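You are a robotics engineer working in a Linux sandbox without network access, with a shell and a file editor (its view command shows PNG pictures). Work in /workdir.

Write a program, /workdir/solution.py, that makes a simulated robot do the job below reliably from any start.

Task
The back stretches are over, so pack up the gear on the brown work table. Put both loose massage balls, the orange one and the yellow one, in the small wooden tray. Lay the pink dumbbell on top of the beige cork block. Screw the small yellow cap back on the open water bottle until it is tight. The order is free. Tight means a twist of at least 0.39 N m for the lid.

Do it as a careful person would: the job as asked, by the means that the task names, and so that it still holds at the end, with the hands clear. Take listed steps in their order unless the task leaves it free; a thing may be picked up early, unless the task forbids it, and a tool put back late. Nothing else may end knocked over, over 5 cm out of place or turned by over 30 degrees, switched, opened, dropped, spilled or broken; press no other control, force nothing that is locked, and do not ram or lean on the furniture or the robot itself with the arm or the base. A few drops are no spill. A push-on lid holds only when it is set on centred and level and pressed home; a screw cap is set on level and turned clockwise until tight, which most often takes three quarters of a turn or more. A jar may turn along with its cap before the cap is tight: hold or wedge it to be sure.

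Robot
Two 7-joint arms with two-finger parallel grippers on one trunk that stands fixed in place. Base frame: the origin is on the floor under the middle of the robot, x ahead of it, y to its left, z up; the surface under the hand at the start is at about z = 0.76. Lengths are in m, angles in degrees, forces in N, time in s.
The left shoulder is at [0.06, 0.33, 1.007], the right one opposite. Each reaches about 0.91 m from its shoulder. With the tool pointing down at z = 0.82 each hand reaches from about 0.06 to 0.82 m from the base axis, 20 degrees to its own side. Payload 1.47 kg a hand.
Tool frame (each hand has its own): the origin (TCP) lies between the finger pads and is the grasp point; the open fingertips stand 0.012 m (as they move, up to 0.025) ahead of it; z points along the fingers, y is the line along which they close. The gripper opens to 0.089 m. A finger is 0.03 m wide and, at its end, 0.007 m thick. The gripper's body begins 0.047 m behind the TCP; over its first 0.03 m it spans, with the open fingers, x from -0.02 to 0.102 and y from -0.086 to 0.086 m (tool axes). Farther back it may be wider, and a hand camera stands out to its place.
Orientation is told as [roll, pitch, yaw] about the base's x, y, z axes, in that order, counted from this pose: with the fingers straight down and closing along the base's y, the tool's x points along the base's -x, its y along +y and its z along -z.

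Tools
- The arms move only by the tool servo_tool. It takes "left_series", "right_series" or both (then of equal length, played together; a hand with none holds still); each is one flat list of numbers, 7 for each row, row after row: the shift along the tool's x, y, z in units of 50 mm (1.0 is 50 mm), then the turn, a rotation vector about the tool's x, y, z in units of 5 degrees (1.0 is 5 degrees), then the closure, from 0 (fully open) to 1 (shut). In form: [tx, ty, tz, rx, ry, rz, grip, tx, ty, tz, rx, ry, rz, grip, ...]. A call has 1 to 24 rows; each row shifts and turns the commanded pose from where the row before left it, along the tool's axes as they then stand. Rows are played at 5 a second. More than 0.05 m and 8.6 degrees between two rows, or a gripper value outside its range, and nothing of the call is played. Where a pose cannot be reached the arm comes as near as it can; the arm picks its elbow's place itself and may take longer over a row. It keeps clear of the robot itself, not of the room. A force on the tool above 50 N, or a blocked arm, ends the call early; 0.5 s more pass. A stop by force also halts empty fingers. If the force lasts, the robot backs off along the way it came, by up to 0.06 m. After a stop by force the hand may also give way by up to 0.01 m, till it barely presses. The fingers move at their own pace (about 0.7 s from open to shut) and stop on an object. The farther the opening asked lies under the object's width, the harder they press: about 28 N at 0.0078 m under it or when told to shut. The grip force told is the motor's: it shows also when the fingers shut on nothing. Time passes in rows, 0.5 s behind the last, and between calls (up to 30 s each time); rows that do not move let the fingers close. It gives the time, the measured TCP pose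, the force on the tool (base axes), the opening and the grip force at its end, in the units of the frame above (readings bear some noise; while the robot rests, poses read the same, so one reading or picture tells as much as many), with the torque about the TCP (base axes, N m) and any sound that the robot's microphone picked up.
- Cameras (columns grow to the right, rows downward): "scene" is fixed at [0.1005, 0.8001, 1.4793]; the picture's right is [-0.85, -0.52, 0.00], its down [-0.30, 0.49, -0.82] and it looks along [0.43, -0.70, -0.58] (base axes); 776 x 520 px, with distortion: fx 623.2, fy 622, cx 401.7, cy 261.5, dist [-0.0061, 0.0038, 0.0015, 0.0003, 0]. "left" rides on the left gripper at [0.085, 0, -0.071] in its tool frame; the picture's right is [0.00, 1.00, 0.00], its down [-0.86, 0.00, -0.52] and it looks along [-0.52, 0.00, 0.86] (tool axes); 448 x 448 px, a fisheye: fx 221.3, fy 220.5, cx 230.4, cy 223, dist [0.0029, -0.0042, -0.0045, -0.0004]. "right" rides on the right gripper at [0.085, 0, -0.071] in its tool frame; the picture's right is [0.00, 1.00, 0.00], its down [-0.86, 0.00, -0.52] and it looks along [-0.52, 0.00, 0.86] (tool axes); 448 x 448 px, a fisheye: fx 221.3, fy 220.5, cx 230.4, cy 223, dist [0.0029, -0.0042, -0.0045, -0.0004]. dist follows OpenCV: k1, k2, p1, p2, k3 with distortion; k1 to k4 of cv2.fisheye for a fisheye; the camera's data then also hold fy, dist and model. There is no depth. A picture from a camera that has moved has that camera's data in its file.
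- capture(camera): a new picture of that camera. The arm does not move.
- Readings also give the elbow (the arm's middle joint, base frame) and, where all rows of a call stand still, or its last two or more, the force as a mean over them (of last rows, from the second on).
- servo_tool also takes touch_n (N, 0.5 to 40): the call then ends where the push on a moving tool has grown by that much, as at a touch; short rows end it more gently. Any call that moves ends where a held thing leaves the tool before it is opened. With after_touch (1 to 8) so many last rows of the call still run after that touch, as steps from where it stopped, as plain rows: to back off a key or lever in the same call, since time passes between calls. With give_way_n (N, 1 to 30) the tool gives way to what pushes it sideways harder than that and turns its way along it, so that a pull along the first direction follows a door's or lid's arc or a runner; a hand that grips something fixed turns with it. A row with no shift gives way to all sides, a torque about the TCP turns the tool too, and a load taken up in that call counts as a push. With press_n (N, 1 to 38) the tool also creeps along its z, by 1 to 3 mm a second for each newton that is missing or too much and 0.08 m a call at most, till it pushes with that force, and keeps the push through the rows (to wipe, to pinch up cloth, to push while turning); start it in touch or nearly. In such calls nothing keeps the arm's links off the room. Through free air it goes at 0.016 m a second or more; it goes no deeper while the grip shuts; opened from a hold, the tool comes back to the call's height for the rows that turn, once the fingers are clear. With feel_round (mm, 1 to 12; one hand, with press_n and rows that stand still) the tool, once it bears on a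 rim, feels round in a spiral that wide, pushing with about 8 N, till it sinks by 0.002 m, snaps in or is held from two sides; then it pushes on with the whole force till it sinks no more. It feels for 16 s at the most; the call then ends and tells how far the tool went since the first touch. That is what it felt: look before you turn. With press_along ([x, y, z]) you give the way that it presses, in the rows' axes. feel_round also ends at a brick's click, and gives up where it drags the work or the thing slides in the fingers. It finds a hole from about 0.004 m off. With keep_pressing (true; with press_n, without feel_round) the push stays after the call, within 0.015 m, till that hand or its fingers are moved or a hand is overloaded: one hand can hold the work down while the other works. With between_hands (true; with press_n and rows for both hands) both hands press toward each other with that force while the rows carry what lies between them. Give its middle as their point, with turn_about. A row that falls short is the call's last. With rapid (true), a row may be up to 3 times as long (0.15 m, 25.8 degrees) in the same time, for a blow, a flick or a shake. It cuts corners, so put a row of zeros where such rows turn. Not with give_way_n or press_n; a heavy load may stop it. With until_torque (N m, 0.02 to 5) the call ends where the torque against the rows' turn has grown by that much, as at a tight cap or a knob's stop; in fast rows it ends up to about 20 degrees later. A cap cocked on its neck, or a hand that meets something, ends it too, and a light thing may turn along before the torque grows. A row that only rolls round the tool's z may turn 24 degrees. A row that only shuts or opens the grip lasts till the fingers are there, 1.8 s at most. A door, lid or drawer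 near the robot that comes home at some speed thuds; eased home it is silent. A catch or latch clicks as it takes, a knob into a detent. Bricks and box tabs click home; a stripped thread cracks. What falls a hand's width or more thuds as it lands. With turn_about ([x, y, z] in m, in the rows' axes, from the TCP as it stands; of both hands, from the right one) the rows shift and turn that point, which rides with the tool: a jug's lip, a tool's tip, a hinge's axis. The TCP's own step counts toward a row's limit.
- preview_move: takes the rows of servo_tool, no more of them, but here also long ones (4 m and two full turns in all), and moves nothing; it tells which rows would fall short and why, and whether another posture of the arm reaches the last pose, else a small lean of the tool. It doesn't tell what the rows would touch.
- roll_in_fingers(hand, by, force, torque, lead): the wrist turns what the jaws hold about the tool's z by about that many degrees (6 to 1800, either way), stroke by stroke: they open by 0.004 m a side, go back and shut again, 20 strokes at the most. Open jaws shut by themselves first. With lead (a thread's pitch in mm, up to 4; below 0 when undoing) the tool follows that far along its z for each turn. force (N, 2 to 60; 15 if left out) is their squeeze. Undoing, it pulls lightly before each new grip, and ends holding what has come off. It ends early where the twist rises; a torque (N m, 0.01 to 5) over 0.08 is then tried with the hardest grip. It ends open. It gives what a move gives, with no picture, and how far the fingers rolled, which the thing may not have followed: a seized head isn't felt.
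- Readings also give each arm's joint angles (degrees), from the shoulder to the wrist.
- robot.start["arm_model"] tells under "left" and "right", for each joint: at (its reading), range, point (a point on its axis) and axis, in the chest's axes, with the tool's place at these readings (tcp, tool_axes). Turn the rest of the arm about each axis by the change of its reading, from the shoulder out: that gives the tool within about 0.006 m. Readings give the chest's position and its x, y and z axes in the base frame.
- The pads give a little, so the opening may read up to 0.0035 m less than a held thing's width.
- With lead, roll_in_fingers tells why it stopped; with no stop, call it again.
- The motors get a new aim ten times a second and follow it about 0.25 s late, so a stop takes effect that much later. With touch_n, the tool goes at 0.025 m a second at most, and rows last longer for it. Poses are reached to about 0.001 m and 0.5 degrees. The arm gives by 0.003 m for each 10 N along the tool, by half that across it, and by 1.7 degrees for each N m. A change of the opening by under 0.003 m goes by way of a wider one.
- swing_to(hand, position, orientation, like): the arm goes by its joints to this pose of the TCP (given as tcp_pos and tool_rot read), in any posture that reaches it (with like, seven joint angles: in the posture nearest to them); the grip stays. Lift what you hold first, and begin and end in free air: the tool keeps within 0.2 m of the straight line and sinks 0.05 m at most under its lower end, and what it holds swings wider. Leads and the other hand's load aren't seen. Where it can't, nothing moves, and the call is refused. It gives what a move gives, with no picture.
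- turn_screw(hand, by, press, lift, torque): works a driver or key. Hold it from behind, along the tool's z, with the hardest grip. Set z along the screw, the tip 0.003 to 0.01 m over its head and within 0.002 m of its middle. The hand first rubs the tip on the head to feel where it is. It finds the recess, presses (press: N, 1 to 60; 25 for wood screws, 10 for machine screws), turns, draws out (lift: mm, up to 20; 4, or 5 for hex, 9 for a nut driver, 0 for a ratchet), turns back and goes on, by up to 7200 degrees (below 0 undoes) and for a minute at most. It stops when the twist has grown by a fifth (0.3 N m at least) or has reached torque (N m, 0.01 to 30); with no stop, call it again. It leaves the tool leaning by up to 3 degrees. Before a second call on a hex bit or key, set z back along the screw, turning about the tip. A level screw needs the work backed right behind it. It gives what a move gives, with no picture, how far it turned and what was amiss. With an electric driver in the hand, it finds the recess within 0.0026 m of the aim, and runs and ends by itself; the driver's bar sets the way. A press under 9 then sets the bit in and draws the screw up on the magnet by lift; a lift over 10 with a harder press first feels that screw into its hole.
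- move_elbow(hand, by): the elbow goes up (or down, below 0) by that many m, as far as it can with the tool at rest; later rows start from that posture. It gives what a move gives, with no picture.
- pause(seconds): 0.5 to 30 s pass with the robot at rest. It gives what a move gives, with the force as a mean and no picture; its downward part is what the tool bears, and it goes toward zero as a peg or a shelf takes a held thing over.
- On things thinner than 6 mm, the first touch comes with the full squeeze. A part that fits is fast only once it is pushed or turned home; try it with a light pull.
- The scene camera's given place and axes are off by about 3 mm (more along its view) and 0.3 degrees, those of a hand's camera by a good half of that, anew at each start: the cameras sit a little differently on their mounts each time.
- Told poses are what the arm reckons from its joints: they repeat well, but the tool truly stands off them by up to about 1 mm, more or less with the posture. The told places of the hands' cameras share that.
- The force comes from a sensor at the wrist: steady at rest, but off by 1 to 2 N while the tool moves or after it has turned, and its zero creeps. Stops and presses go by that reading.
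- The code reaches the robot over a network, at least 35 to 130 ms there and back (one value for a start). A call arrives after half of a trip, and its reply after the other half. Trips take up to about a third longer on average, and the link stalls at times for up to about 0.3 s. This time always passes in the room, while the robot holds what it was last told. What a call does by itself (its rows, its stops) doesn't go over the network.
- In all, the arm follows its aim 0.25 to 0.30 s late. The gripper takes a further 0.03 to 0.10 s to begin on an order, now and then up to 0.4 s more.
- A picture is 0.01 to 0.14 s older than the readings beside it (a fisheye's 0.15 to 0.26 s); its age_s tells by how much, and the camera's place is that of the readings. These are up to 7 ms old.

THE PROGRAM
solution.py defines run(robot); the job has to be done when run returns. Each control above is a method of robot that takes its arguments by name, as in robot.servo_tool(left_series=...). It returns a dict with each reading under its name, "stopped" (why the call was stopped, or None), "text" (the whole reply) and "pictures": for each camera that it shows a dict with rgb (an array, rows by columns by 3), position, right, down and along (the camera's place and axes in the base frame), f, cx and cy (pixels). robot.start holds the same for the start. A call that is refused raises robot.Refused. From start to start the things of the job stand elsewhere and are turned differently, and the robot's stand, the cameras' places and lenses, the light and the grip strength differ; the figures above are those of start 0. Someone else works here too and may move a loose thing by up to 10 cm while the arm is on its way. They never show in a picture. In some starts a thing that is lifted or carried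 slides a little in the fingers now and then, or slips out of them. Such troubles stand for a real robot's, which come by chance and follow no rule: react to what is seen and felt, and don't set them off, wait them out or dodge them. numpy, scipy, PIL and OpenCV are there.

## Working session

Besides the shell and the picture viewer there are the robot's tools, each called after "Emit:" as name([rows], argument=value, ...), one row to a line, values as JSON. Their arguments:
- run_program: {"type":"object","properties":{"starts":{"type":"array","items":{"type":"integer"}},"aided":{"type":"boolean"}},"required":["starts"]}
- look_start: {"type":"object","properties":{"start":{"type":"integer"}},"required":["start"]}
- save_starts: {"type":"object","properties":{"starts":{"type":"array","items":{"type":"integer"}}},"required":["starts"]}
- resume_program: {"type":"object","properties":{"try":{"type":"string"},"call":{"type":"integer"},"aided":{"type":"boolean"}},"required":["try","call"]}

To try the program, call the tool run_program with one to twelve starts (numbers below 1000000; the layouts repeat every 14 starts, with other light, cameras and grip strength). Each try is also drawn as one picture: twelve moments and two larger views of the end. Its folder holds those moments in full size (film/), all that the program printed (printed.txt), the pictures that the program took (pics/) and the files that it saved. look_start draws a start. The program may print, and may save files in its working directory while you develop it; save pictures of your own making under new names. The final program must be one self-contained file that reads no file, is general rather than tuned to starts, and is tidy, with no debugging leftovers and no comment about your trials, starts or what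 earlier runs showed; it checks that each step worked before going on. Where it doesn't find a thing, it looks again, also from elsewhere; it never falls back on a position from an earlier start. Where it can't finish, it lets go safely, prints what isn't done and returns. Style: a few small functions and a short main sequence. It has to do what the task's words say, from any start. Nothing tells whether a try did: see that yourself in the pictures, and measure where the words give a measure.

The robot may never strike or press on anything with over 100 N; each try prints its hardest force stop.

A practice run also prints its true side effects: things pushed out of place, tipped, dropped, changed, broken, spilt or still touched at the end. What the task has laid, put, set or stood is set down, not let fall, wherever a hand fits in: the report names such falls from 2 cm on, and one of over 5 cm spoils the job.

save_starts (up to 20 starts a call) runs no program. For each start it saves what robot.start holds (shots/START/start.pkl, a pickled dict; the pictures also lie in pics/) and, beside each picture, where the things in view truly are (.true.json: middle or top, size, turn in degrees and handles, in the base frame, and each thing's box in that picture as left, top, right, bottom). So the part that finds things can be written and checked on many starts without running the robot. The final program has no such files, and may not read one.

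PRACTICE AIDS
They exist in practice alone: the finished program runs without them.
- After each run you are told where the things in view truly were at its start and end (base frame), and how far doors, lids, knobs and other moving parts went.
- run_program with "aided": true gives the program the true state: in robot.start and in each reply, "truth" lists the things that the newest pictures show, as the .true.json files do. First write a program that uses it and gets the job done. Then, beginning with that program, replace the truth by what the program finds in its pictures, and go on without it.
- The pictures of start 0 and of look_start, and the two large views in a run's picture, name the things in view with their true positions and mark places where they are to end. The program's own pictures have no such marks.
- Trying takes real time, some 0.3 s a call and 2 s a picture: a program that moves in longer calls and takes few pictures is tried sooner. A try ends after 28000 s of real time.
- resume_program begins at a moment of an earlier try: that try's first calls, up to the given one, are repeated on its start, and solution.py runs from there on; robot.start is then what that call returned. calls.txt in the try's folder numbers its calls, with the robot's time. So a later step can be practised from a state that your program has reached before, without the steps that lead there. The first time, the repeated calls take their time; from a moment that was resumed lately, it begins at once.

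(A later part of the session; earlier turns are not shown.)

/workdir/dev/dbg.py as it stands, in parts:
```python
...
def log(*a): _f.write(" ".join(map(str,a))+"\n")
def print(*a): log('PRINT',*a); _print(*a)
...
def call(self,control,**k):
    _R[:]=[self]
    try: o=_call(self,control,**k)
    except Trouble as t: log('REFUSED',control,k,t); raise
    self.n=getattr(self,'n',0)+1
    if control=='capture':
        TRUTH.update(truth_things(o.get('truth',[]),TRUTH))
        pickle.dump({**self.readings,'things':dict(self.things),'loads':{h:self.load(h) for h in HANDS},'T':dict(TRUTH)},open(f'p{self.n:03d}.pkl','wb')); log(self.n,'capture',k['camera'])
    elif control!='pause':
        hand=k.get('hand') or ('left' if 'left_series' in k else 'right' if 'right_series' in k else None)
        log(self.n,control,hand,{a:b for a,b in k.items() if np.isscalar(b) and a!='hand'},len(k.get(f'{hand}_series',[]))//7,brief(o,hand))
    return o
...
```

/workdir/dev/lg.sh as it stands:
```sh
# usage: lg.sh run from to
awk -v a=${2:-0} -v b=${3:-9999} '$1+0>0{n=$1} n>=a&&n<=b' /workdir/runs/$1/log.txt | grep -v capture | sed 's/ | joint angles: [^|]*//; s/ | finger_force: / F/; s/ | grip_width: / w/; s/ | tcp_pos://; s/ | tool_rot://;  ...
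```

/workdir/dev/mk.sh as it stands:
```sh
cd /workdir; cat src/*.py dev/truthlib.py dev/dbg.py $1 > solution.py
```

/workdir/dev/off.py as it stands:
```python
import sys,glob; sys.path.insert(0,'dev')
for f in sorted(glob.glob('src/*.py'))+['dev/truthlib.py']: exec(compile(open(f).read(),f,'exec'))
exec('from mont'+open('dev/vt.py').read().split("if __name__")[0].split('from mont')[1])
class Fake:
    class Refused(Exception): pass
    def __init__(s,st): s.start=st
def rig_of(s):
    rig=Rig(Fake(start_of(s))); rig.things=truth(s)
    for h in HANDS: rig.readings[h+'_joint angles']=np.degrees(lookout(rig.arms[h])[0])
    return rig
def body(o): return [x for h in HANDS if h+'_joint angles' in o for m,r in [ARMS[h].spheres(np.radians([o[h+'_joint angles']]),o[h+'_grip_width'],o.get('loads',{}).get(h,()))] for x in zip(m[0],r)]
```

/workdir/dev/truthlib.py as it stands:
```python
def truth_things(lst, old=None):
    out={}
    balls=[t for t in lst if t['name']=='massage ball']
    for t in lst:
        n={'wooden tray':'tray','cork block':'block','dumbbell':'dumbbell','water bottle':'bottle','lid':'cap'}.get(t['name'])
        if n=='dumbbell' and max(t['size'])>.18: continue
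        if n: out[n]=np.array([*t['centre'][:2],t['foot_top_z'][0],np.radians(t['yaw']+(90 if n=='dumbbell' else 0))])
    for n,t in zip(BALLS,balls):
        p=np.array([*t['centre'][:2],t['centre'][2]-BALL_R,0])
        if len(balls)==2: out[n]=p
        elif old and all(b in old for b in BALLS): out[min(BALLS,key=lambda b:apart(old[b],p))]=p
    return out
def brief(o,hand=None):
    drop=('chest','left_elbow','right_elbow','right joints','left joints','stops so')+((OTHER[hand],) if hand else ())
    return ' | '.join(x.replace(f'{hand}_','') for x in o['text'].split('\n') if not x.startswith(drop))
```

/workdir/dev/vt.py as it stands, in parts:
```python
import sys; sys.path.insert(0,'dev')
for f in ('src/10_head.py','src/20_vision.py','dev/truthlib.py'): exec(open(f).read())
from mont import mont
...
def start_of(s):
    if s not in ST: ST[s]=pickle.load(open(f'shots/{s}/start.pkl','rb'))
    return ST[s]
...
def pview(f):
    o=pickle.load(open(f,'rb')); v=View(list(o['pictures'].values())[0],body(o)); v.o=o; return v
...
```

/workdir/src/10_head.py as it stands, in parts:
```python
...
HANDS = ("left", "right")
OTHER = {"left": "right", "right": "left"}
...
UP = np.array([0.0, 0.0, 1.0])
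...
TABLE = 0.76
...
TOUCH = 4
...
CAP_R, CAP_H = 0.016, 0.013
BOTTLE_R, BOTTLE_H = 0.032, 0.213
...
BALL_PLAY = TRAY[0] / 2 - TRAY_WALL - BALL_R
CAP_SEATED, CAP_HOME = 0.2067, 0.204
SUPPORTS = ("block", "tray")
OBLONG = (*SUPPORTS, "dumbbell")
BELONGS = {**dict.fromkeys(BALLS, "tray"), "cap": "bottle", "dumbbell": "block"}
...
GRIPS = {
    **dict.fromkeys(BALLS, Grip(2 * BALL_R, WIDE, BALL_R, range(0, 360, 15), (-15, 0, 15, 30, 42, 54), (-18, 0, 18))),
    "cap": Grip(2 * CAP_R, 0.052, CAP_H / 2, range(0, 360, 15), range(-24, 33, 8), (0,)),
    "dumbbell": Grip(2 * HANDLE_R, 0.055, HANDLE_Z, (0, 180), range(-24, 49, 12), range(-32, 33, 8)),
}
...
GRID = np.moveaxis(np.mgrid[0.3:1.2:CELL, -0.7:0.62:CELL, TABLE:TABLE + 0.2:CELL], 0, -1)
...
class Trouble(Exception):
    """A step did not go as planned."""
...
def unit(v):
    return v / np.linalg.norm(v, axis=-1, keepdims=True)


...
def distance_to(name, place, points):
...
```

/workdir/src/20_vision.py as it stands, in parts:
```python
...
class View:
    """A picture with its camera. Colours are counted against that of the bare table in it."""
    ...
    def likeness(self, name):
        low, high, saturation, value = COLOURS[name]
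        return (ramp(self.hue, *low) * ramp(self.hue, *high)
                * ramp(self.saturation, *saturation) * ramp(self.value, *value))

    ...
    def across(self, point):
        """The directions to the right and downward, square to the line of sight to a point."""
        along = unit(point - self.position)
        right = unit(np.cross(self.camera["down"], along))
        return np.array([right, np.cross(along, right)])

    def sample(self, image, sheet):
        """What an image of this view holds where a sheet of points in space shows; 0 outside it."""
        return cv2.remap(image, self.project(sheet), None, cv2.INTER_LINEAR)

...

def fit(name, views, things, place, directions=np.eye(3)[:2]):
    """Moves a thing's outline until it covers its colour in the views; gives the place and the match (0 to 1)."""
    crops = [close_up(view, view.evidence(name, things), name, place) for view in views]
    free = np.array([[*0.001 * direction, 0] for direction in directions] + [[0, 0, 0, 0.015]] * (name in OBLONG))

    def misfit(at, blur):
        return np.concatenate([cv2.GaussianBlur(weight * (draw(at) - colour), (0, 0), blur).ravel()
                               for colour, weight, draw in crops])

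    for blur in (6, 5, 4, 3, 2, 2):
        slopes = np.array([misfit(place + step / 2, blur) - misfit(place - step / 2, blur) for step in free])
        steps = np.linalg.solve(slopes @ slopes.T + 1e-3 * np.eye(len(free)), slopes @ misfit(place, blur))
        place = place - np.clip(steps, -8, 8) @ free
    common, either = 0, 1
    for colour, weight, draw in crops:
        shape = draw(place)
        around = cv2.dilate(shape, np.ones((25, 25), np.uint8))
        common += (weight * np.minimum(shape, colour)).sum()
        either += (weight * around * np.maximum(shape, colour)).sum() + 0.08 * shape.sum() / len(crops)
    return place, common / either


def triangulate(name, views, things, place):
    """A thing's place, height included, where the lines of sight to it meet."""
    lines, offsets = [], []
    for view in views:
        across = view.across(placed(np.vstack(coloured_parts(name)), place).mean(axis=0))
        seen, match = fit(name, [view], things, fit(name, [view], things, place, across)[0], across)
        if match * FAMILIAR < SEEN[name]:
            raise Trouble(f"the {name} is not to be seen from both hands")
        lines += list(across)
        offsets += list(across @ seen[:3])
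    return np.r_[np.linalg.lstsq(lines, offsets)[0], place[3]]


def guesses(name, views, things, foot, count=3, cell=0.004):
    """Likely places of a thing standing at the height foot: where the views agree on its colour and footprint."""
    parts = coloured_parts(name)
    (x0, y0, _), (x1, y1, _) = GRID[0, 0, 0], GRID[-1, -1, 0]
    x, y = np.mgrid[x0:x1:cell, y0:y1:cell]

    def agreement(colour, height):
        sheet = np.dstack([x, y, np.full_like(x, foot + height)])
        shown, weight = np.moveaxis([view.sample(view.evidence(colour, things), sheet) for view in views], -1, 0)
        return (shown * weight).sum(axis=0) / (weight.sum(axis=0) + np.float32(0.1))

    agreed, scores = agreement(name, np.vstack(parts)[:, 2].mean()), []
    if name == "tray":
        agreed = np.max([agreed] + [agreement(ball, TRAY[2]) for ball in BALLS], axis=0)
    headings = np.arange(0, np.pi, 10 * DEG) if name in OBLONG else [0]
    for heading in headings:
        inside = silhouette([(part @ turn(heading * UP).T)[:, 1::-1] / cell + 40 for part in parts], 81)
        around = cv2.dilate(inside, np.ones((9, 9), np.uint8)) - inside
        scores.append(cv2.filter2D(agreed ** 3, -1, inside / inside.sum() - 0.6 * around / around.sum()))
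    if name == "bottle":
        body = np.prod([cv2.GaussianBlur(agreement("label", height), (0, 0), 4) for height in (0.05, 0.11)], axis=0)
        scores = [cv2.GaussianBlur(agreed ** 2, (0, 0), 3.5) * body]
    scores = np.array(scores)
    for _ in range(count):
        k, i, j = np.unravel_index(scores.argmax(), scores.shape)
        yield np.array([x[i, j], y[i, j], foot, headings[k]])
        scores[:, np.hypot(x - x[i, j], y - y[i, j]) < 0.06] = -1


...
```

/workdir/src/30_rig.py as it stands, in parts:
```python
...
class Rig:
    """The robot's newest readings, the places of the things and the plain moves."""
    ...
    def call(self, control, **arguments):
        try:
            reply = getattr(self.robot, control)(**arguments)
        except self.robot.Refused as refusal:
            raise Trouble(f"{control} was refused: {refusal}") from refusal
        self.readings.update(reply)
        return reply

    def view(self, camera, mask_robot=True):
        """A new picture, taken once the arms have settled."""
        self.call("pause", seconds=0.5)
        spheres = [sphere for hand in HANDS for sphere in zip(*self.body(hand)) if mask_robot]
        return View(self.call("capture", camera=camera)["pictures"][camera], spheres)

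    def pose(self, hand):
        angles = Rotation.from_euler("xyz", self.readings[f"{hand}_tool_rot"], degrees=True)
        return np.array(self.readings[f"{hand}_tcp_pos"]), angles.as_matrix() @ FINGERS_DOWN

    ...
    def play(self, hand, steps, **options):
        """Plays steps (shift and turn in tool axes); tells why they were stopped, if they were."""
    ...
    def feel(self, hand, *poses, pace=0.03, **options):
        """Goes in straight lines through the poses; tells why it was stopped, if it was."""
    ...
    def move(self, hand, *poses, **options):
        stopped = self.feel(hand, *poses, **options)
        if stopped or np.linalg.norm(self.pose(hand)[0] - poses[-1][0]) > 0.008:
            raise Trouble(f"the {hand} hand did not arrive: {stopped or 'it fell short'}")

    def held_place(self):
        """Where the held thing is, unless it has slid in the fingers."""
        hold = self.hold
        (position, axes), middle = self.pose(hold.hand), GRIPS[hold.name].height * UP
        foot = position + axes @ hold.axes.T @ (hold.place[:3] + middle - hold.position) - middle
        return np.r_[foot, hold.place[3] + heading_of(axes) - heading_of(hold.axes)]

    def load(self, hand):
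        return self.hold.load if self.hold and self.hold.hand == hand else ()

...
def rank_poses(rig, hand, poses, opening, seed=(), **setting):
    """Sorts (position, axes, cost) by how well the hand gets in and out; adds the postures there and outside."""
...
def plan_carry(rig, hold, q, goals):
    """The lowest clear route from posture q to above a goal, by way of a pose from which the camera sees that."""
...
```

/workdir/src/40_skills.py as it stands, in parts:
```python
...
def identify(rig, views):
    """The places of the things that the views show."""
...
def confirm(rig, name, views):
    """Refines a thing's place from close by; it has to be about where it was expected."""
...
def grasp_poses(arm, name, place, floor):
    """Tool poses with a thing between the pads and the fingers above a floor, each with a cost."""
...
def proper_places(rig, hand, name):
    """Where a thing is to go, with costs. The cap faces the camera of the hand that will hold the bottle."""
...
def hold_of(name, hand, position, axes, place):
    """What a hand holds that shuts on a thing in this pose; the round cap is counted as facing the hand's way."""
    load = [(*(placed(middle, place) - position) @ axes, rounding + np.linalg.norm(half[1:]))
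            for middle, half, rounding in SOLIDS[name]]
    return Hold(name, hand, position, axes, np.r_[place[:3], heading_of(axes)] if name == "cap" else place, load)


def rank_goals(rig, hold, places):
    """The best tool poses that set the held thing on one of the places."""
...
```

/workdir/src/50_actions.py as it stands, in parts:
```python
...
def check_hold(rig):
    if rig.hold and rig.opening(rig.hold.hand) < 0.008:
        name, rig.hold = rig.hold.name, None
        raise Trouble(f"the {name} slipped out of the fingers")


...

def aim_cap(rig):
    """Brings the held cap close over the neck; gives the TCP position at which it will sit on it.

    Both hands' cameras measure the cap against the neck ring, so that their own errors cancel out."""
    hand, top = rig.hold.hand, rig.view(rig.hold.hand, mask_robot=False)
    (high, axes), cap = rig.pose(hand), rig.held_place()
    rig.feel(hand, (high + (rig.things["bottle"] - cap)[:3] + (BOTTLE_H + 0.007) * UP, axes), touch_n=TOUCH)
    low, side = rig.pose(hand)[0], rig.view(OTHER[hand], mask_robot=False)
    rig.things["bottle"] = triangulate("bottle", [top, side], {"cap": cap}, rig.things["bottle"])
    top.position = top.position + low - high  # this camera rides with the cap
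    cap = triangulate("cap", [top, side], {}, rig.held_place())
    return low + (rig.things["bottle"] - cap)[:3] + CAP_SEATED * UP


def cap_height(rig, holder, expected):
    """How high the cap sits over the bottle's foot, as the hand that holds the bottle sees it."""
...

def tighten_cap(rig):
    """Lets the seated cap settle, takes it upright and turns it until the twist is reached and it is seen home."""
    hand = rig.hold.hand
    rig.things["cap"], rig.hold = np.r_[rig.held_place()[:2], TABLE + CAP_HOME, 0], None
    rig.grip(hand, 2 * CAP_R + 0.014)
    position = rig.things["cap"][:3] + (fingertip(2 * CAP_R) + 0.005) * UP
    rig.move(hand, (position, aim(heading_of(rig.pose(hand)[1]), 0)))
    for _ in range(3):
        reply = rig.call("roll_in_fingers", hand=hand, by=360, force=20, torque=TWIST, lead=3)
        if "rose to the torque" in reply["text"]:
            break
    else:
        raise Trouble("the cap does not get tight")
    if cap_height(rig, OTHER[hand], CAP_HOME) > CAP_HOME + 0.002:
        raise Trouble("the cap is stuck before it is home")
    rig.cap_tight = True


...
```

```bash
cd /workdir && ls runs/007_start0 | tr '\n' ' '; grep -n -B14 -A14 feel_round runs/007_start0/solution.py | cut -c1-220; cat runs/007_start0/printed.txt | cut -c1-600 | tail -30
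```

```text
calls.txt film film.png pics printed.txt solution.py 415-def run(robot):
416-    robot.start.setdefault('arm_model',pickle.load(open('/workdir/shots/0/start.pkl','rb'))['arm_model'])
417-    rig=Rig(robot); rig.closure={h:1. for h in HANDS}; h='right'
418-    p,A=rig.pose(h); c=np.array([.55,.086,1.0])
419-    def st(): return (rig.pose(h)[0]-c)*1000, rig.readings['right_ft_force'], rig.opening(h)
420-    for d in (0,1):
421-      for off in (1,2,3,4,6):
422-        q=c+A[:,d]*off/1000
423-        rig.move(h,(q+0.008*UP,A))
424-        rig.feel(h,(q-0.02*UP,A),touch_n=3); a=st()
425-        rig.play(h,np.zeros((5,6)),press_n=6); b=st()
426-        print(d,off,*a,'|',*b)
427-        if off>=3:
428-            rig.picture('left')
429:            s=rig.play(h,np.zeros((5,6)),press_n=8,feel_round=5); print('   ',*st(),s,rig.readings['text'].split('chest axes')[1][55:])
430-        rig.move(h,(rig.pose(h)[0]*[1,1,0]+1.008*UP,A))
431-    rig.picture('left')
0 1 [ 0.   0.8 -6.8] [-0.1, 0.2, 0.1] 0.0311 | [ 0.1  1.  -6.8] [0.4, 0.3, 5.6] 0.0311
0 2 [ 1.   1.4 -6.9] [-0.4, 0.1, 0.4] 0.0311 | [ 1.1  1.1 -6.9] [-2.0, -0.8, 6.9] 0.0311
0 3 [ 1.4  2.  -6.8] [-0.4, 0.0, 0.3] 0.0311 | [ 1.4  2.  -6.8] [0.0, -0.3, 6.3] 0.0311
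    [ 0.  -3.  -6.8] [0.9, 8.3, 7.8] 0.0311 None .0001, 1.0]]
Traceback (most recent call last):
  File "solution.py", line 430, in run
    rig.move(h,(rig.pose(h)[0]*[1,1,0]+1.008*UP,A))
    ~~~~~~~~^^^^^^^^^^^^^^^^^^^^^^^^^^^^^^^^^^^^^^^
  File "solution.py", line 240, in move
    raise Trouble(f"the {hand} hand did not arrive: {stopped or 'it fell short'}")
<run_path>.Trouble: the right hand did not arrive: it fell short
```

```bash
cd /workdir && cat > dev/exp2.py <<'E'
def run(robot):
    robot.start.setdefault('arm_model',pickle.load(open('/workdir/shots/11/start.pkl','rb'))['arm_model'])
    rig=Rig(robot); rig.closure={h:1. for h in HANDS}; h='right'
    p,A=rig.pose(h); c=np.array([.5903,-.3445,.998])
    def st():
        o=rig.call('capture',camera='left'); t={x['name']:x for x in o['truth']}
        tr=(np.subtract(t['lid']['centre'],t['water bottle']['centre'])[:2]*1000,t['lid']['foot_top_z'],t['water bottle']['centre']) if 'lid' in t else None
        return np.round((rig.pose(h)[0]-c)*1000,1), rig.readings['right_ft_force'], tr
    for off in [(1,2),(0,4),(0,-3),(3,0),(-4,1),(0,1.5),(0,-1.5),(1.5,0),(-1.5,0),(3,5)]:
        q=c+np.r_[off,0]/1000
        s=rig.feel(h,(rig.pose(h)[0]*[1,1,0]+1.006*UP,rig.pose(h)[1]),pace=0.004)
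        rig.feel(h,(q+0.006*UP,A),pace=0.002)
        rig.feel(h,(q+0.003*UP,A),(q-0.012*UP,A),touch_n=3,pace=0.002); a=st()
        rig.play(h,np.zeros((5,6)),press_n=5); b=st()
        print(off,s,*a,'|',*b)
        if b[0][2]>-4:
            t0=rig.readings['time']
            s=rig.play(h,np.zeros((5,6)),press_n=6,feel_round=6); tx=rig.readings['text']; print('   FEEL',round(rig.readings['time']-t0,1),*st(),s,tx.split('chest axes')[1].split('\n')[1:])
E
sh dev/mk.sh dev/exp2.py
```

```text
(no output)
```

Emit:
resume_program(try="runs/015_start11", call=99, aided=true)

```text
start 11: the program ran to its end; ended at 287 s after 76 calls; force stops 0; side effects: water bottle is still touched; water bottle/cap is still touched; picture: runs/016_start11/film.png
truly, at the start (base frame, m): massage ball middle [0.517, -0.077, 0.791], turned -166.0 degrees; wooden tray middle [0.898, -0.049, 0.774], turned 161.0 degrees; massage ball middle [0.495, -0.291, 0.791], turned -96.0 degrees; dumbbell middle [0.684, -0.073, 0.785], turned -127.0 degrees; cork block middle [0.523, 0.098, 0.798], turned 169.0 degrees; water bottle middle [0.591, -0.341, 0.866], turned 46.0 degrees; timer start button middle [0.383, -0.428, 0.83], slid to -0.0 (shut 0.0, open 0.002); timer dial middle [0.453, -0.428, 0.843], turned to 0.0 degrees (shut 0.0, open 240.0); lid middle [0.52, -0.22, 0.766], turned -90.0 degrees
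truly, at the end (base frame, m): massage ball middle [0.891, -0.053, 0.797], turned 162.0 degrees; wooden tray middle [0.864, -0.04, 0.774], turned 160.0 degrees; massage ball middle [0.83, -0.019, 0.797], turned -128.0 degrees; dumbbell middle [0.684, -0.073, 0.785], turned -127.0 degrees; cork block middle [0.523, 0.098, 0.798], turned 169.0 degrees; water bottle middle [0.589, -0.342, 0.867], turned 50.0 degrees; lid middle [0.592, -0.342, 0.98], turned 176.0 degrees; timer dial middle [0.453, -0.428, 0.843], turned to 0.0 degrees (shut 0.0, open 240.0); hold timer middle [0.42, -0.43, 0.795], turned -180.0 degrees; timer start button middle [0.383, -0.428, 0.83], slid to -0.0 (shut 0.0, open 0.002); tumbler middle [0.7, -0.53, 0.806], turned -90.0 degrees; massager power button middle [0.48, -0.58, 0.821], slid to -0.0 (shut 0.0, open 0.002); left massage head middle [0.541, -0.625, 0.832], turned to -0.0 degrees (shut 0.0, open 360.0); back massager middle [0.48, -0.62, 0.79], turned 180.0 degrees; right massage head middle [0.413, -0.625, 0.832], turned to 0.0 degrees (shut 0.0, open 360.0); teaspoon middle [0.81, -0.57, 0.767], turned -87.0 degrees
truly, parts that move: timer start button slides from 0 (shut) to 2 (open) mm: -0 at the start, -0 to -0 on the way, -0 at the end; timer dial turns from 0 (shut) to 240 (open) degrees: 0 at the start, 0 to 0 on the way, 0 at the end; massager power button slides from 0 (shut) to 2 (open) mm: -0 at the start, -0 to -0 on the way, -0 at the end; right massage head turns from 0 (shut) to 360 (open) degrees: 0 at the start, 0 to 0 on the way, 0 at the end; left massage head turns from 0 (shut) to 360 (open) degrees: -0 at the start, -0 to -0 on the way, -0 at the end
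 row 5 (right hand): it sank and bears again, or is held from two sides; the commanded pose is now the measured one']
(-4, 1) None [-4.   1.9 -0.1] [0.0, 0.1, 0.8] (array([-5.,  2.]), [0.973, 0.986], [0.592, -0.341, 0.867]) | [-3.6  1.8 -0.2] [-1.2, 0.2, 4.6] (array([-5.,  2.]), [0.973, 0.986], [0.592, -0.341, 0.867])
   FEEL 7.4 [ 0.3 -1.  -6.8] [-0.2, 0.3, 0.8] (array([0., 0.]), [0.966, 0.98], [0.59, -0.342, 0.867]) stopped in row 5 (right hand): it sank and bears again, or is held from two sides; the commanded pose is now the measured one ['stopped in row 5 (right hand): it sank and bears again, or is held from two sides; the commanded pose is now the measured one']
(0, 1.5) None [ 0.3  1.4 -0.2] [-0.2, 0.0, 0.6] (array([1., 2.]), [0.973, 0.986], [0.59, -0.341, 0.867]) | [ 0.7  1.4 -0.3] [-1.7, 0.0, 4.7] (array([1., 2.]), [0.973, 0.986], [0.59, -0.341, 0.867])
   FEEL 5.7 [ 0.2 -1.2 -6.6] [-0.9, 0.3, -0.4] (array([1., 0.]), [0.967, 0.98], [0.59, -0.342, 0.867]) stopped in row 5 (right hand): it sank and bears again, or is held from two sides; the commanded pose is now the measured one ['stopped in row 5 (right hand): it sank and bears again, or is held from two sides; the commanded pose is now the measured one']
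(0, -1.5) None [ 0.3 -1.5  0. ] [-0.4, 0.0, 0.5] (array([0., 0.]), [0.973, 0.987], [0.591, -0.342, 0.867]) | [-0.1 -1.5 -6.7] [-0.4, 0.5, 1.1] (array([0., 0.]), [0.966, 0.98], [0.59, -0.342, 0.867])
(1.5, 0) None [ 1.9 -0.2 -0.1] [-0.1, -0.1, 0.9] (array([2., 1.]), [0.973, 0.986], [0.59, -0.342, 0.866]) | [ 2.3 -0.2 -0.2] [-0.9, -0.1, 4.6] (array([2., 1.]), [0.973, 0.986], [0.591, -0.342, 0.866])
   FEEL 5.4 [ 0.1 -0.6 -6.6] [0.4, -0.6, 0.5] (array([0., 1.]), [0.967, 0.98], [0.59, -0.342, 0.867]) stopped in row 5 (right hand): it sank and bears again, or is held from two sides; the commanded pose is now the measured one ['stopped in row 5 (right hand): it sank and bears again, or is held from two sides; the commanded pose is now the measured one']
(-1.5, 0) None [-1.4 -0.6 -6.4] [0.5, -0.3, 1.1] (array([-1.,  1.]), [0.966, 0.98], [0.59, -0.342, 0.867]) | [-0.9 -0.7 -6.5] [-1.0, -0.3, 5.6] (array([0., 1.]), [0.966, 0.98], [0.59, -0.342, 0.867])
(3, 5) None [ 3.3  4.7 -0.1] [0.3, 0.2, 1.0] (array([4., 6.]), [0.973, 0.986], [0.59, -0.342, 0.867]) | [ 3.8  4.6 -0.2] [-0.7, 0.1, 4.8] (array([4., 6.]), [0.973, 0.986], [0.59, -0.342, 0.867])
   FEEL 17.1 [ 1.5 -1.8  0.2] [1.7, 0.2, 4.7] (array([3., 0.]), [0.973, 0.986], [0.589, -0.342, 0.867]) None []
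```

```bash
cd /workdir && sed "s/stopped in row 5 (right hand): it sank.*/SANK/; s/array//g" runs/016_start11/printed.txt | cut -c1-260
```

```text
(1, 2) None [1.1 2.2 0. ] [-0.2, 0.2, 0.6] (([1., 2.]), [0.973, 0.986], [0.591, -0.341, 0.867]) | [ 1.4  2.2 -0.1] [-1.2, 0.5, 4.3] (([1., 2.]), [0.973, 0.986], [0.591, -0.341, 0.867])
   FEEL 5.1 [-0.5 -0.7 -6.6] [0.9, 0.0, 1.1] (([-1.,  1.]), [0.967, 0.98], [0.591, -0.342, 0.867]) SANK
(0, 4) None [ 0.6  3.2 -0.1] [0.0, 0.2, 0.1] (([0., 4.]), [0.973, 0.986], [0.591, -0.341, 0.867]) | [ 0.7  3.1 -0.1] [-0.7, 0.5, 5.3] (([0., 3.]), [0.973, 0.986], [0.591, -0.341, 0.867])
   FEEL 9.0 [-0.5 -1.4 -6.7] [0.8, 0.8, -0.3] (([0., 0.]), [0.966, 0.98], [0.59, -0.342, 0.867]) SANK
(0, -3) None [ 0.4 -3.2 -0.1] [-0.1, 0.0, 0.8] (([ 0., -3.]), [0.973, 0.986], [0.591, -0.341, 0.867]) | [ 0.4 -3.3 -0.2] [-0.3, 0.3, 5.3] (([ 0., -3.]), [0.973, 0.986], [0.591, -0.341, 0.867])
   FEEL 6.8 [ 0.1  1.2 -6.5] [0.1, -0.8, 0.3] (([0., 1.]), [0.967, 0.98], [0.591, -0.341, 0.867]) SANK
(3, 0) None [ 2.8 -0.4  0.1] [0.4, -0.1, 1.0] (([2., 0.]), [0.973, 0.986], [0.591, -0.341, 0.867]) | [ 3.1 -0.5  0. ] [-0.8, -0.2, 5.1] (([3., 0.]), [0.973, 0.986], [0.591, -0.341, 0.867])
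   FEEL 5.8 [ 1.   1.8 -6.4] [0.4, -1.4, 0.3] (([-1.,  1.]), [0.967, 0.98], [0.592, -0.34, 0.867]) SANK
(-4, 1) None [-4.   1.9 -0.1] [0.0, 0.1, 0.8] (([-5.,  2.]), [0.973, 0.986], [0.592, -0.341, 0.867]) | [-3.6  1.8 -0.2] [-1.2, 0.2, 4.6] (([-5.,  2.]), [0.973, 0.986], [0.592, -0.341, 0.867])
   FEEL 7.4 [ 0.3 -1.  -6.8] [-0.2, 0.3, 0.8] (([0., 0.]), [0.966, 0.98], [0.59, -0.342, 0.867]) SANK
(0, 1.5) None [ 0.3  1.4 -0.2] [-0.2, 0.0, 0.6] (([1., 2.]), [0.973, 0.986], [0.59, -0.341, 0.867]) | [ 0.7  1.4 -0.3] [-1.7, 0.0, 4.7] (([1., 2.]), [0.973, 0.986], [0.59, -0.341, 0.867])
   FEEL 5.7 [ 0.2 -1.2 -6.6] [-0.9, 0.3, -0.4] (([1., 0.]), [0.967, 0.98], [0.59, -0.342, 0.867]) SANK
(0, -1.5) None [ 0.3 -1.5  0. ] [-0.4, 0.0, 0.5] (([0., 0.]), [0.973, 0.987], [0.591, -0.342, 0.867]) | [-0.1 -1.5 -6.7] [-0.4, 0.5, 1.1] (([0., 0.]), [0.966, 0.98], [0.59, -0.342, 0.867])
(1.5, 0) None [ 1.9 -0.2 -0.1] [-0.1, -0.1, 0.9] (([2., 1.]), [0.973, 0.986], [0.59, -0.342, 0.866]) | [ 2.3 -0.2 -0.2] [-0.9, -0.1, 4.6] (([2., 1.]), [0.973, 0.986], [0.591, -0.342, 0.866])
   FEEL 5.4 [ 0.1 -0.6 -6.6] [0.4, -0.6, 0.5] (([0., 1.]), [0.967, 0.98], [0.59, -0.342, 0.867]) SANK
(-1.5, 0) None [-1.4 -0.6 -6.4] [0.5, -0.3, 1.1] (([-1.,  1.]), [0.966, 0.98], [0.59, -0.342, 0.867]) | [-0.9 -0.7 -6.5] [-1.0, -0.3, 5.6] (([0., 1.]), [0.966, 0.98], [0.59, -0.342, 0.867])
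(3, 5) None [ 3.3  4.7 -0.1] [0.3, 0.2, 1.0] (([4., 6.]), [0.973, 0.986], [0.59, -0.342, 0.867]) | [ 3.8  4.6 -0.2] [-0.7, 0.1, 4.8] (([4., 6.]), [0.973, 0.986], [0.59, -0.342, 0.867])
   FEEL 17.1 [ 1.5 -1.8  0.2] [1.7, 0.2, 4.7] (([3., 0.]), [0.973, 0.986], [0.589, -0.342, 0.867]) None []
```

```bash
cd /workdir && cat > dev/t.py <<'E'
exec(open('dev/off.py').read())
def gap(view,bottle,step=0.0002):
    front = bottle[:3] + CAP_R * unit((view.position - bottle[:3]) * [1, 1, 0])
    sheet = front + np.mgrid[-0.006:0.006:0.001, 0.185:0.24:step].T @ [view.across(front)[0], UP]
    y=view.sample(view.likeness("cap"), sheet).mean(axis=1)
    rows = np.flatnonzero(y > 0.5)
    return step * (np.ptp(rows) + 1 - len(rows)), ''.join(' .+#'[min(int(v*4),3)] for v in y[::3])
for r,b in (('015_start1',(.4057,-.1021)),('016_start11',(.591,-.345)),('015_start11',(.591,-.345)),('013_start1',(.4057,-.1021)),('014_start11',(.591,-.345))):
  for f in sorted(glob.glob(f'runs/{r}/p*.pkl'))[:45]:
    o=pickle.load(open(f,'rb'))
    if 'left' in o['pictures'] and abs(o['left_grip_width']-.061)<.003 and abs(o['left_tcp_pos'][2]-.885)<.003:
        g,s=gap(View(o['pictures']['left'],[]),np.r_[b,TABLE,0]); print(f[5:],o['T'].get('cap',[0,0,0])[2],round(g*1000,1),s)
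E
python3 dev/t.py
```

```text
015_start1/p081.pkl 0.979 16.0                       +######.                          ###################+                
015_start1/p086.pkl 0.967 4.0                       #######.      ####################                                    
015_start1/p091.pkl 0.964 1.4                       #######.  ####################                                        
016_start11/p004.pkl 0.973 12.4                       #######+                    #######################.                  
016_start11/p006.pkl 0.973 12.2                       #######+                    #######################.                  
016_start11/p008.pkl 0.967 5.2                       ########        ######################                                
016_start11/p012.pkl 0.973 12.2                       #######+                    ########################                  
016_start11/p014.pkl 0.973 12.4                       #######+                    +#######################                  
016_start11/p016.pkl 0.966 5.0                       ########        ######################                                
016_start11/p020.pkl 0.973 11.6                       #######+                   #####################                      
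016_start11/p022.pkl 0.973 11.4                       ########                   #####################                      
016_start11/p024.pkl 0.967 5.2                       ########        .######################                               
016_start11/p028.pkl 0.973 12.0                       ########                    ######################.                   
016_start11/p030.pkl 0.973 12.0                       #######+                   .#####################+                    
016_start11/p032.pkl 0.967 5.2                      .########        .######################+                              
016_start11/p036.pkl 0.973 12.0                      .########                    ######################+                   
016_start11/p038.pkl 0.973 12.0                       ########                    ######################+                   
016_start11/p040.pkl 0.966 5.0                       ########        +#####################                                
016_start11/p044.pkl 0.973 12.2                       +#######                    +######################.                  
016_start11/p046.pkl 0.973 12.0                       ########                    #######################                   
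016_start11/p048.pkl 0.967 5.0                       ########        +#####################.                               
016_start11/p052.pkl 0.973 11.6                       ########                   ######################                     
016_start11/p054.pkl 0.966 5.0                       ########        ######################                                
016_start11/p058.pkl 0.973 12.0                       ########                   .######################                    
016_start11/p060.pkl 0.973 12.0                       ########                   .######################                    
016_start11/p062.pkl 0.967 4.8                       ########        +#####################+                               
016_start11/p066.pkl 0.966 4.8                      .########        ######################.                               
016_start11/p068.pkl 0.966 4.8                       ########        ######################.                               
016_start11/p072.pkl 0.973 12.8                      .#######.                    .#######################+                 
016_start11/p074.pkl 0.973 12.6                       #######+                    .#######################+                 
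016_start11/p076.pkl 0.973 11.8                       #######+                   +#####################                     
015_start11/p094.pkl 0.981 19.6                       +#######                          .++.     ######################+    
015_start11/p099.pkl 0.973 12.2                       +#######                    +######################+                  
015_start11/p105.pkl 0.982 21.8                       +#######                           ..       ######################    
015_start11/p110.pkl 0.973 12.2                       +#######                    +######################.                  
015_start11/p116.pkl 0.983 22.0                       +#######                            ....    .######################   
015_start11/p121.pkl 0.973 12.6                       +#######                     ########################+                
015_start11/p127.pkl 0.982 21.8                       +#######                            +...    .######################   
015_start11/p132.pkl 0.973 12.8                       +#######                     #########################                
015_start11/p138.pkl 0.982 20.6                       +#######                           .+.      #####################+    
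015_start11/p143.pkl 0.973 12.4                       +#######                    .#######################.                 
015_start11/p149.pkl 0.982 21.2                       +#######                                   +#####################+    
015_start11/p154.pkl 0.973 11.6                       +#######                   +######################                    
015_start11/p160.pkl 0.982 21.2                       +#######                           ...     ######################.    
015_start11/p165.pkl 0.973 12.0                       +#######                    #######################                   
```

```bash
cd /workdir && python3 - <<'E'
import re
p='src/50_actions.py'; s=open(p).read()
a=s.index('def aim_cap(rig):'); b=s.index('def tighten_cap(rig):')
s=s[:a]+'''def gap_under_cap(rig, holder, step=0.0002):
    """The gap between the neck ring and the cap, as the hand that holds the bottle sees it."""
    view, bottle = rig.view(holder), rig.things["bottle"][:3]
    front = bottle + CAP_R * unit((view.position - bottle) * [1, 1, 0])
    strip = front + np.mgrid[-0.006:0.006:0.001, 0.185:0.24:step].T @ [view.across(front)[0], UP]
    yellow = np.flatnonzero(view.sample(view.likeness("cap"), strip).mean(axis=1) > 0.5)
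    return step * (np.ptp(yellow) + 1 - len(yellow)) if step * len(yellow) > CAP_H else np.inf


def seat_cap(rig):
    """Lowers the held cap over the neck; if it stops on the rim, feels round for the way in and aims anew."""
    hand = rig.hold.hand
    for _ in range(4):
        views, (above, axes) = [rig.view(hand, mask_robot=False)], rig.pose(hand)
        cap = fit("cap", views, {}, rig.held_place())[0]
        seated = above + (confirm(rig, "bottle", views) - cap)[:3] + CAP_SEATED * UP
        rig.feel(hand, (seated + 0.02 * UP, axes), (seated - 0.008 * UP, axes), pace=0.003, touch_n=TOUCH)
        for search in ({}, {"feel_round": 6}):
            check_hold(rig)
            rig.play(hand, np.zeros((5, 6)), press_n=6, press_along=(-UP @ axes).tolist(), **search)
            if gap_under_cap(rig, OTHER[hand]) < GAP_SEATED:
                return
        rig.hold = hold_of("cap", hand, *rig.pose(hand), np.r_[rig.held_place()[:2], TABLE + BOTTLE_H, 0])
        rig.move(hand, (above, axes), pace=0.01)
    raise Trouble("the cap does not go over the neck")


'''+s[b:]
s=s.replace('if cap_height(rig, OTHER[hand], CAP_HOME) > CAP_HOME + 0.002:','if gap_under_cap(rig, OTHER[hand]) > GAP_HOME:')
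open(p,'w').write(s)
p='src/20_vision.py'; s=open(p).read()
a=s.index('def triangulate('); b=s.index('def guesses(')
s=s[:a]+s[b:]
s=s.replace('def fit(name, views, things, place, directions=np.eye(3)[:2]):','def fit(name, views, things, place):')
s=s.replace('free = np.array([[*0.001 * direction, 0] for direction in directions] + [[0, 0, 0, 0.015]] * (name in OBLONG))','free = np.diag([0.001, 0.001, 0, 0.015])[[0, 1, 3] if name in OBLONG else [0, 1]]')
open(p,'w').write(s)
p='src/10_head.py'; s=open(p).read()
s=s.replace('CAP_SEATED, CAP_HOME = 0.2067, 0.204\n','CAP_SEATED, CAP_HOME = 0.2067, 0.204\nGAP_SEATED, GAP_HOME = 0.008, 0.0032\n')
open(p,'w').write(s)
s=open('dev/dbg.py').read()
s+='''_gap=gap_under_cap
def gap_under_cap(*a):
    g=_gap(*a); log('GAP',round(g*1000,1),(TRUTH['cap']-TRUTH['bottle'])[:3]*1000 if 'cap' in TRUTH and 'bottle' in TRUTH else ''); return g
'''
s=s.replace("'T':dict(TRUTH)}","'T':dict(TRUTH),'hold':tuple(self.hold or ())}")
s+='''_mc=map_clutter
def map_clutter(*a):
    c=_mc(*a); np.save(f'c{_R[0].n:03d}.npy',np.float16(c)); return c
'''
open('dev/dbg.py','w').write(s)
E
cat runs/015_start9/printed.txt; sh dev/lg.sh 015_start9 0 50 | cut -c1-170
```

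```text
Looking again, since no hand can get at the cap.
Looking again, since no hand can get at the cap.
Looking again, since no hand can get at the cap.
Looking again, since the left hand did not arrive: stopped in row 13 (left hand): the held thing left the tool; the commanded pose is now the measured one.
Not done: orange ball, yellow ball, cap.
1 swing_to left 0 @3.9 [0.6797,0.2206,1.1593] [0.1,40.2,179.9] f [-2.4,-0.1,-2.5] t [0.07,-0.63,0.09] w0.0888 F0.0
4 swing_to left 0 @7.0 [0.4197,0.4005,1.1599] [0.0,26.1,168.4] f [-2.3,0.4,-2.6] t [-0.04,-0.58,0.09] w0.0888 F0.1
7 swing_to right 0 @12.0 [0.6799,-0.2203,1.1603] [0.0,39.9,-179.9] f [-0.6,0.2,-0.4] t [-0.05,-0.2,0.0] w0.0888 F0.0
10 swing_to right 0 @15.1 [0.4193,-0.4001,1.1602] [0.2,26.0,-168.4] f [-0.1,0.1,-0.2] t [-0.03,-0.14,0.01] w0.0888 F0.0
 FIND orange ball [0.4389 0.0215 0.76 0. ] 0.73 err [0.9 5.5 0.5] 0.0
 FIND yellow ball [ 0.6976 -0.0218 0.76 0. ] 0.82 err [2.6 2.2 0.5] 0.0
 FIND dumbbell [0.6179 0.1246 0.76 1.3124] 0.79 err [1.9 3.6 0. ] 0.2
 FIND cap [ 0.5208 -0.1662 0.76 0. ] 0.75 err [0.8 3.8 0. ] -0.0
 FIND bottle [ 0.4543 -0.158 0.76 0. ] 0.45 err [3.3 2. 0. ] 0.0
 FIND block [0.3939 0.3104 0.76 1.6838] 0.77 err [-0.1 6.4 0. ] 0.5
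 FIND tray [ 0.855 -0.165 0.76 2.8607] 0.88 err [2. 3. 0.] -0.1
15 sv left 2 @25.5 [0.4198,0.4003,1.16] [0.0,26.0,168.4] f [-2.1,0.4,-2.6] t [-0.04,-0.56,0.07] w0.0888 F0.1
16 swing_to left 0 @27.6 [0.4389,0.0209,0.8662] [0.0,-0.1,134.9] f [-1.7,0.9,-2.5] t [-0.12,-0.31,0.07] w0.0888 F0.0
 FIT orange ball [0.4385 0.0149 0.76 0. ] 0.87 err [ 0.5 -1.1 0.5] 0.0
19 sv left {'touch_n': 4} 2 @30.7 [0.4382,0.0154,0.8309] [0.1,0.1,134.9] f [0.0,0.1,0.0] t [-0.01,-0.01,0.01] w0.0888 F0.0
 FIT orange ball [0.4388 0.0151 0.76 0. ] 0.87 err [ 0.8 -0.9 0.5] 0.0
22 sv left {'touch_n': 4} 2 @33.8 [0.4388,0.0151,0.7964] [-0.1,-0.4,135.0] f [-0.3,0.0,-0.2] t [0.0,-0.05,0.01] w0.0888 F0.0
23 sv left 2 @35.2 [0.439,0.0153,0.7967] [-0.1,-0.3,135.0] f [-0.2,0.1,-0.1] t [-0.01,-0.04,0.01] w0.0628 F28.2
24 sv left 7 @38.8 [0.4496,0.0196,0.8413] [0.1,0.2,141.8] f [-0.4,-0.2,-1.8] t [0.03,-0.07,0.0] w0.0628 F27.8
25 sv left 1 @39.6 [0.4496,0.0195,0.8413] [0.1,0.2,141.7] f [-0.2,0.0,-1.6] t [0.0,-0.05,0.0] w0.0628 F27.9
26 sv left {'touch_n': 4} 3 @42.3 [0.4497,0.0201,0.7964] [0.1,0.2,141.7] f [-0.3,0.5,0.6] t [-0.02,0.01,0.0] w0.0628 F27.8| row 3 (left hand): TOUCH
27 sv left 2 @43.5 [0.4497,0.0201,0.7964] [0.1,0.2,141.7] f [0.3,0.0,0.2] t [-0.01,0.04,0.0] w0.0712 F0.0
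28 sv left 4 @44.8 [0.4496,0.0199,0.8674] [0.1,0.3,141.8] f [0.2,0.0,-0.2] t [0.0,0.05,0.0] w0.0712 F0.0
 FIT orange ball [0.4495 0.02 0.76 0.1169] 0.88 err [ 0.5 -1. 0.5] 0.0
31 swing_to left 0 @48.8 [0.4204,0.3995,1.1597] [0.0,25.8,168.5] f [-0.3,-0.4,0.1] t [0.07,-0.05,0.03] w0.0712 F0.1
32 sv left 2 @53.8 [0.42,0.4004,1.1598] [0.0,25.8,168.5] f [-0.3,-0.1,0.0] t [0.04,-0.05,0.02] w0.0888 F0.1
33 swing_to left 0 @55.8 [0.4494,0.0189,0.8666] [0.1,0.0,141.7] f [0.0,0.1,0.4] t [-0.03,-0.02,0.0] w0.0888 F0.1
 FIT orange ball [0.4493 0.0202 0.76 0.1169] 0.88 err [ 0.3 -0.8 0.5] 0.0
36 sv left {'touch_n': 4} 2 @58.9 [0.4492,0.0202,0.8313] [0.0,0.0,141.7] f [0.1,0.1,-0.3] t [-0.01,0.03,0.01] w0.0888 F0.0
 FIT orange ball [0.4489 0.0202 0.76 0.1169] 0.89 err [-0.1 -0.8 0.5] 0.0
39 sv left {'touch_n': 4} 2 @62.0 [0.4484,0.0204,0.7962] [0.0,0.0,141.7] f [-0.1,0.0,0.3] t [0.01,-0.02,0.0] w0.0888 F0.0
40 sv left 2 @63.4 [0.4485,0.0204,0.7965] [0.1,0.0,141.7] f [0.1,0.0,0.2] t [-0.01,0.0,0.0] w0.0628 F27.8
41 sv left 7 @66.9 [0.45,0.0201,0.8415] [0.1,0.0,141.7] f [0.1,0.1,-1.5] t [0.0,0.0,-0.01] w0.0628 F27.9
42 sv left 1 @67.7 [0.45,0.0201,0.8416] [0.1,0.0,141.7] f [0.0,0.0,-1.6] t [0.0,0.0,-0.01] w0.0628 F27.4
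43 sv left {'touch_n': 4} 3 @70.4 [0.4499,0.0201,0.7964] [0.0,0.0,141.7] f [0.5,-0.1,0.4] t [-0.01,0.0,0.0] w0.0628 F28.2| row 3 (left hand): TOUCH
44 sv left 2 @71.6 [0.4498,0.0201,0.7964] [0.0,0.0,141.7] f [0.0,0.1,0.3] t [-0.01,-0.01,0.0] w0.0712 F0.0
45 sv left 4 @73.0 [0.4498,0.0196,0.8669] [0.0,0.1,141.7] f [0.2,0.2,0.0] t [-0.04,0.04,0.01] w0.0712 F0.1
 FIT orange ball [0.4503 0.0191 0.76 0.1169] 0.88 err [ 0.3 -0.9 0.5] 0.0
48 swing_to left 0 @76.0 [0.4198,0.4004,1.1599] [0.2,25.8,168.7] f [0.1,-0.4,-0.2] t [0.08,-0.02,0.04] w0.0712 F0.0
49 sv left 2 @80.0 [0.42,0.4004,1.1599] [0.1,25.6,168.6] f [0.0,-0.5,0.0] t [0.09,-0.03,0.04] w0.0888 F0.1
50 swing_to left 0 @82.8 [0.4508,0.0198,0.8675] [0.1,-0.2,141.7] f [0.2,0.1,-0.1] t [-0.02,0.03,0.0] w0.0888 F0.1
```

View /workdir/runs/015_start9/film.png

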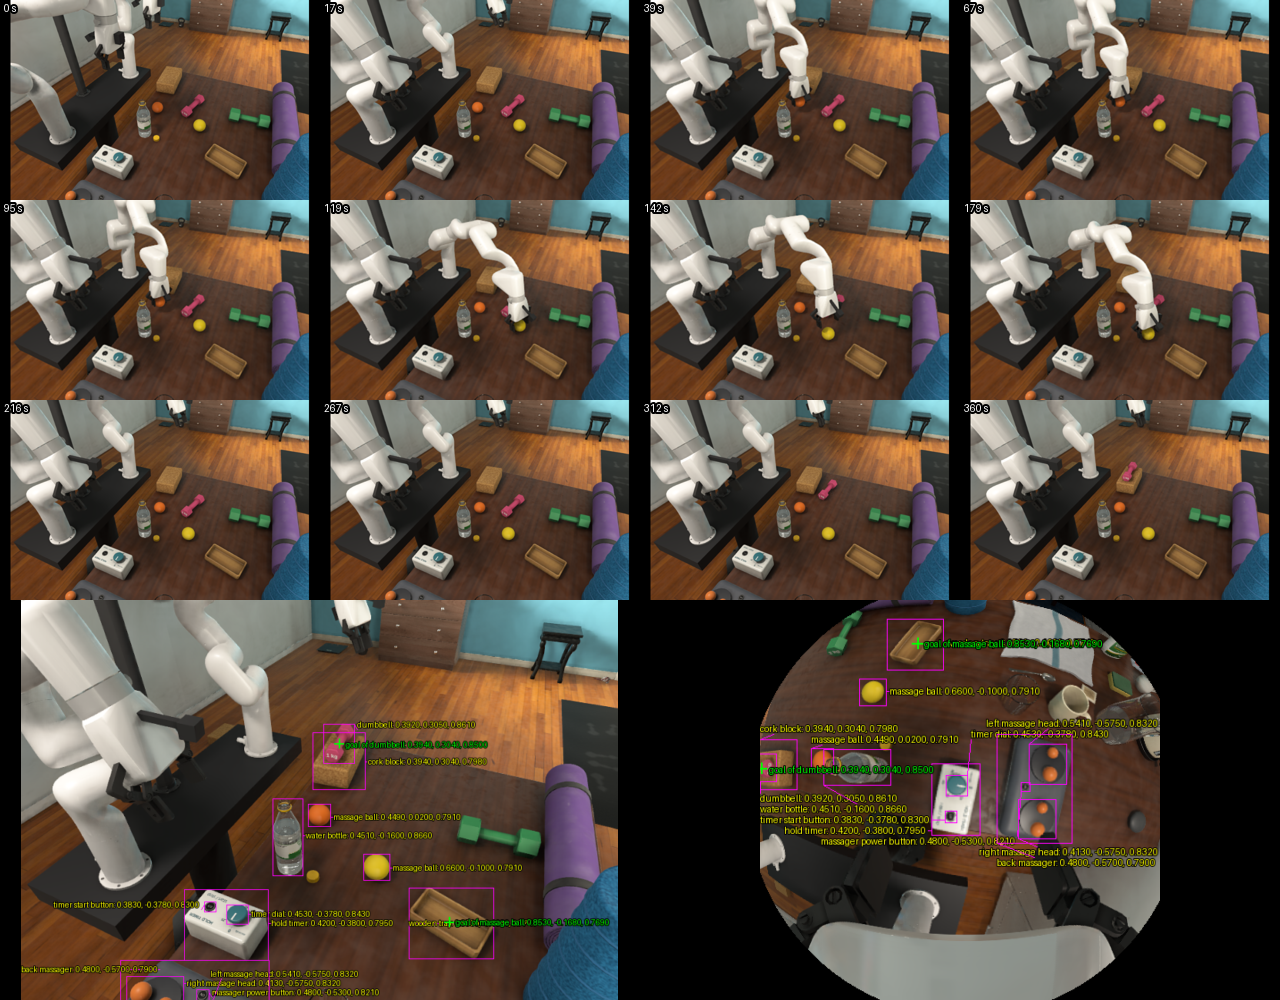

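```bash
cd /workdir && cat >> dev/off.py <<'E'
def rig_at(run,ns=(3,6,9,12,14)):
    rig=Rig(Fake(start_of(int(run.split('start')[1])%14)))
    vs=[pview(f'runs/{run}/p{n:03d}.pkl') for n in ns]; rig.readings.update(vs[-1].o); rig.things=dict(vs[-1].o['things'])
    rig.things=identify(rig,vs); rig.clutter=map_clutter(vs,rig.things); rig.vs=vs
    return rig
def show_clutter(rig,f='dev/m.png'):
    h=(rig.clutter<0).sum(2); im=cv2.applyColorMap(np.uint8(h*12),cv2.COLORMAP_JET)
    for n,p in rig.things.items(): im[distance_to(n,p,GRID[:,:,1])<0]=255
    im=cv2.resize(im[::-1,::-1],None,fx=6,fy=6,interpolation=0)
    if f: cv2.imwrite(f,im)
    return im
E
cat > dev/t.py <<'E'
exec(open('dev/off.py').read())
rig=rig_at('015_start9'); show_clutter(rig)
for cl in (1,0):
  if not cl: rig.clutter=None
  for name in ('yellow ball','cap'):
    for hand in HANDS:
        place=rig.things[name]
        g=rank_poses(rig,hand,list(grasp_poses(rig.arms[hand],name,place,place[2])),GRIPS[name].opening,without=[name])
        pl=proper_places(rig,hand,name)
        out=[]
        for gr in g[:3]:
            hold=hold_of(name,hand,gr.position,gr.axes,place); goals=rank_goals(rig,hold,pl)
            out.append((round(gr.cost,1),[round(x.cost,1) for x in goals],goals and round(plan_carry(rig,hold,gr.posture,goals)[0],1)))
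        print(cl,name,hand,len(g),len(pl),str(out).replace('np.float64',''))
E
python3 dev/t.py
```

```text
1 yellow ball left 158 3 [((0.3), [], []), ((0.3), [], []), ((0.3), [], [])]
1 yellow ball right 0 3 []
1 cap left 2 2 [((4.5), [(2.0)], (inf)), ((4.6), [(2.0)], (inf))]
1 cap right 0 2 []
0 yellow ball left 158 3 [((0.3), [], []), ((0.3), [], []), ((0.3), [], [])]
0 yellow ball right 180 3 [((0.3), [(1.6), (1.6), (1.7)], (1.6)), ((0.3), [(1.6), (1.6), (1.7)], (1.6)), ((0.3), [(1.6), (1.6), (1.7)], (1.6))]
0 cap left 2 2 [((4.5), [(0.6)], (2.4)), ((4.6), [(0.6)], (2.8))]
0 cap right 12 2 [((1.7), [(0.6), (0.6)], (1.4)), ((1.8), [(0.6), (0.6)], (1.3)), ((2.5), [(0.6), (0.6)], (2.0))]
```

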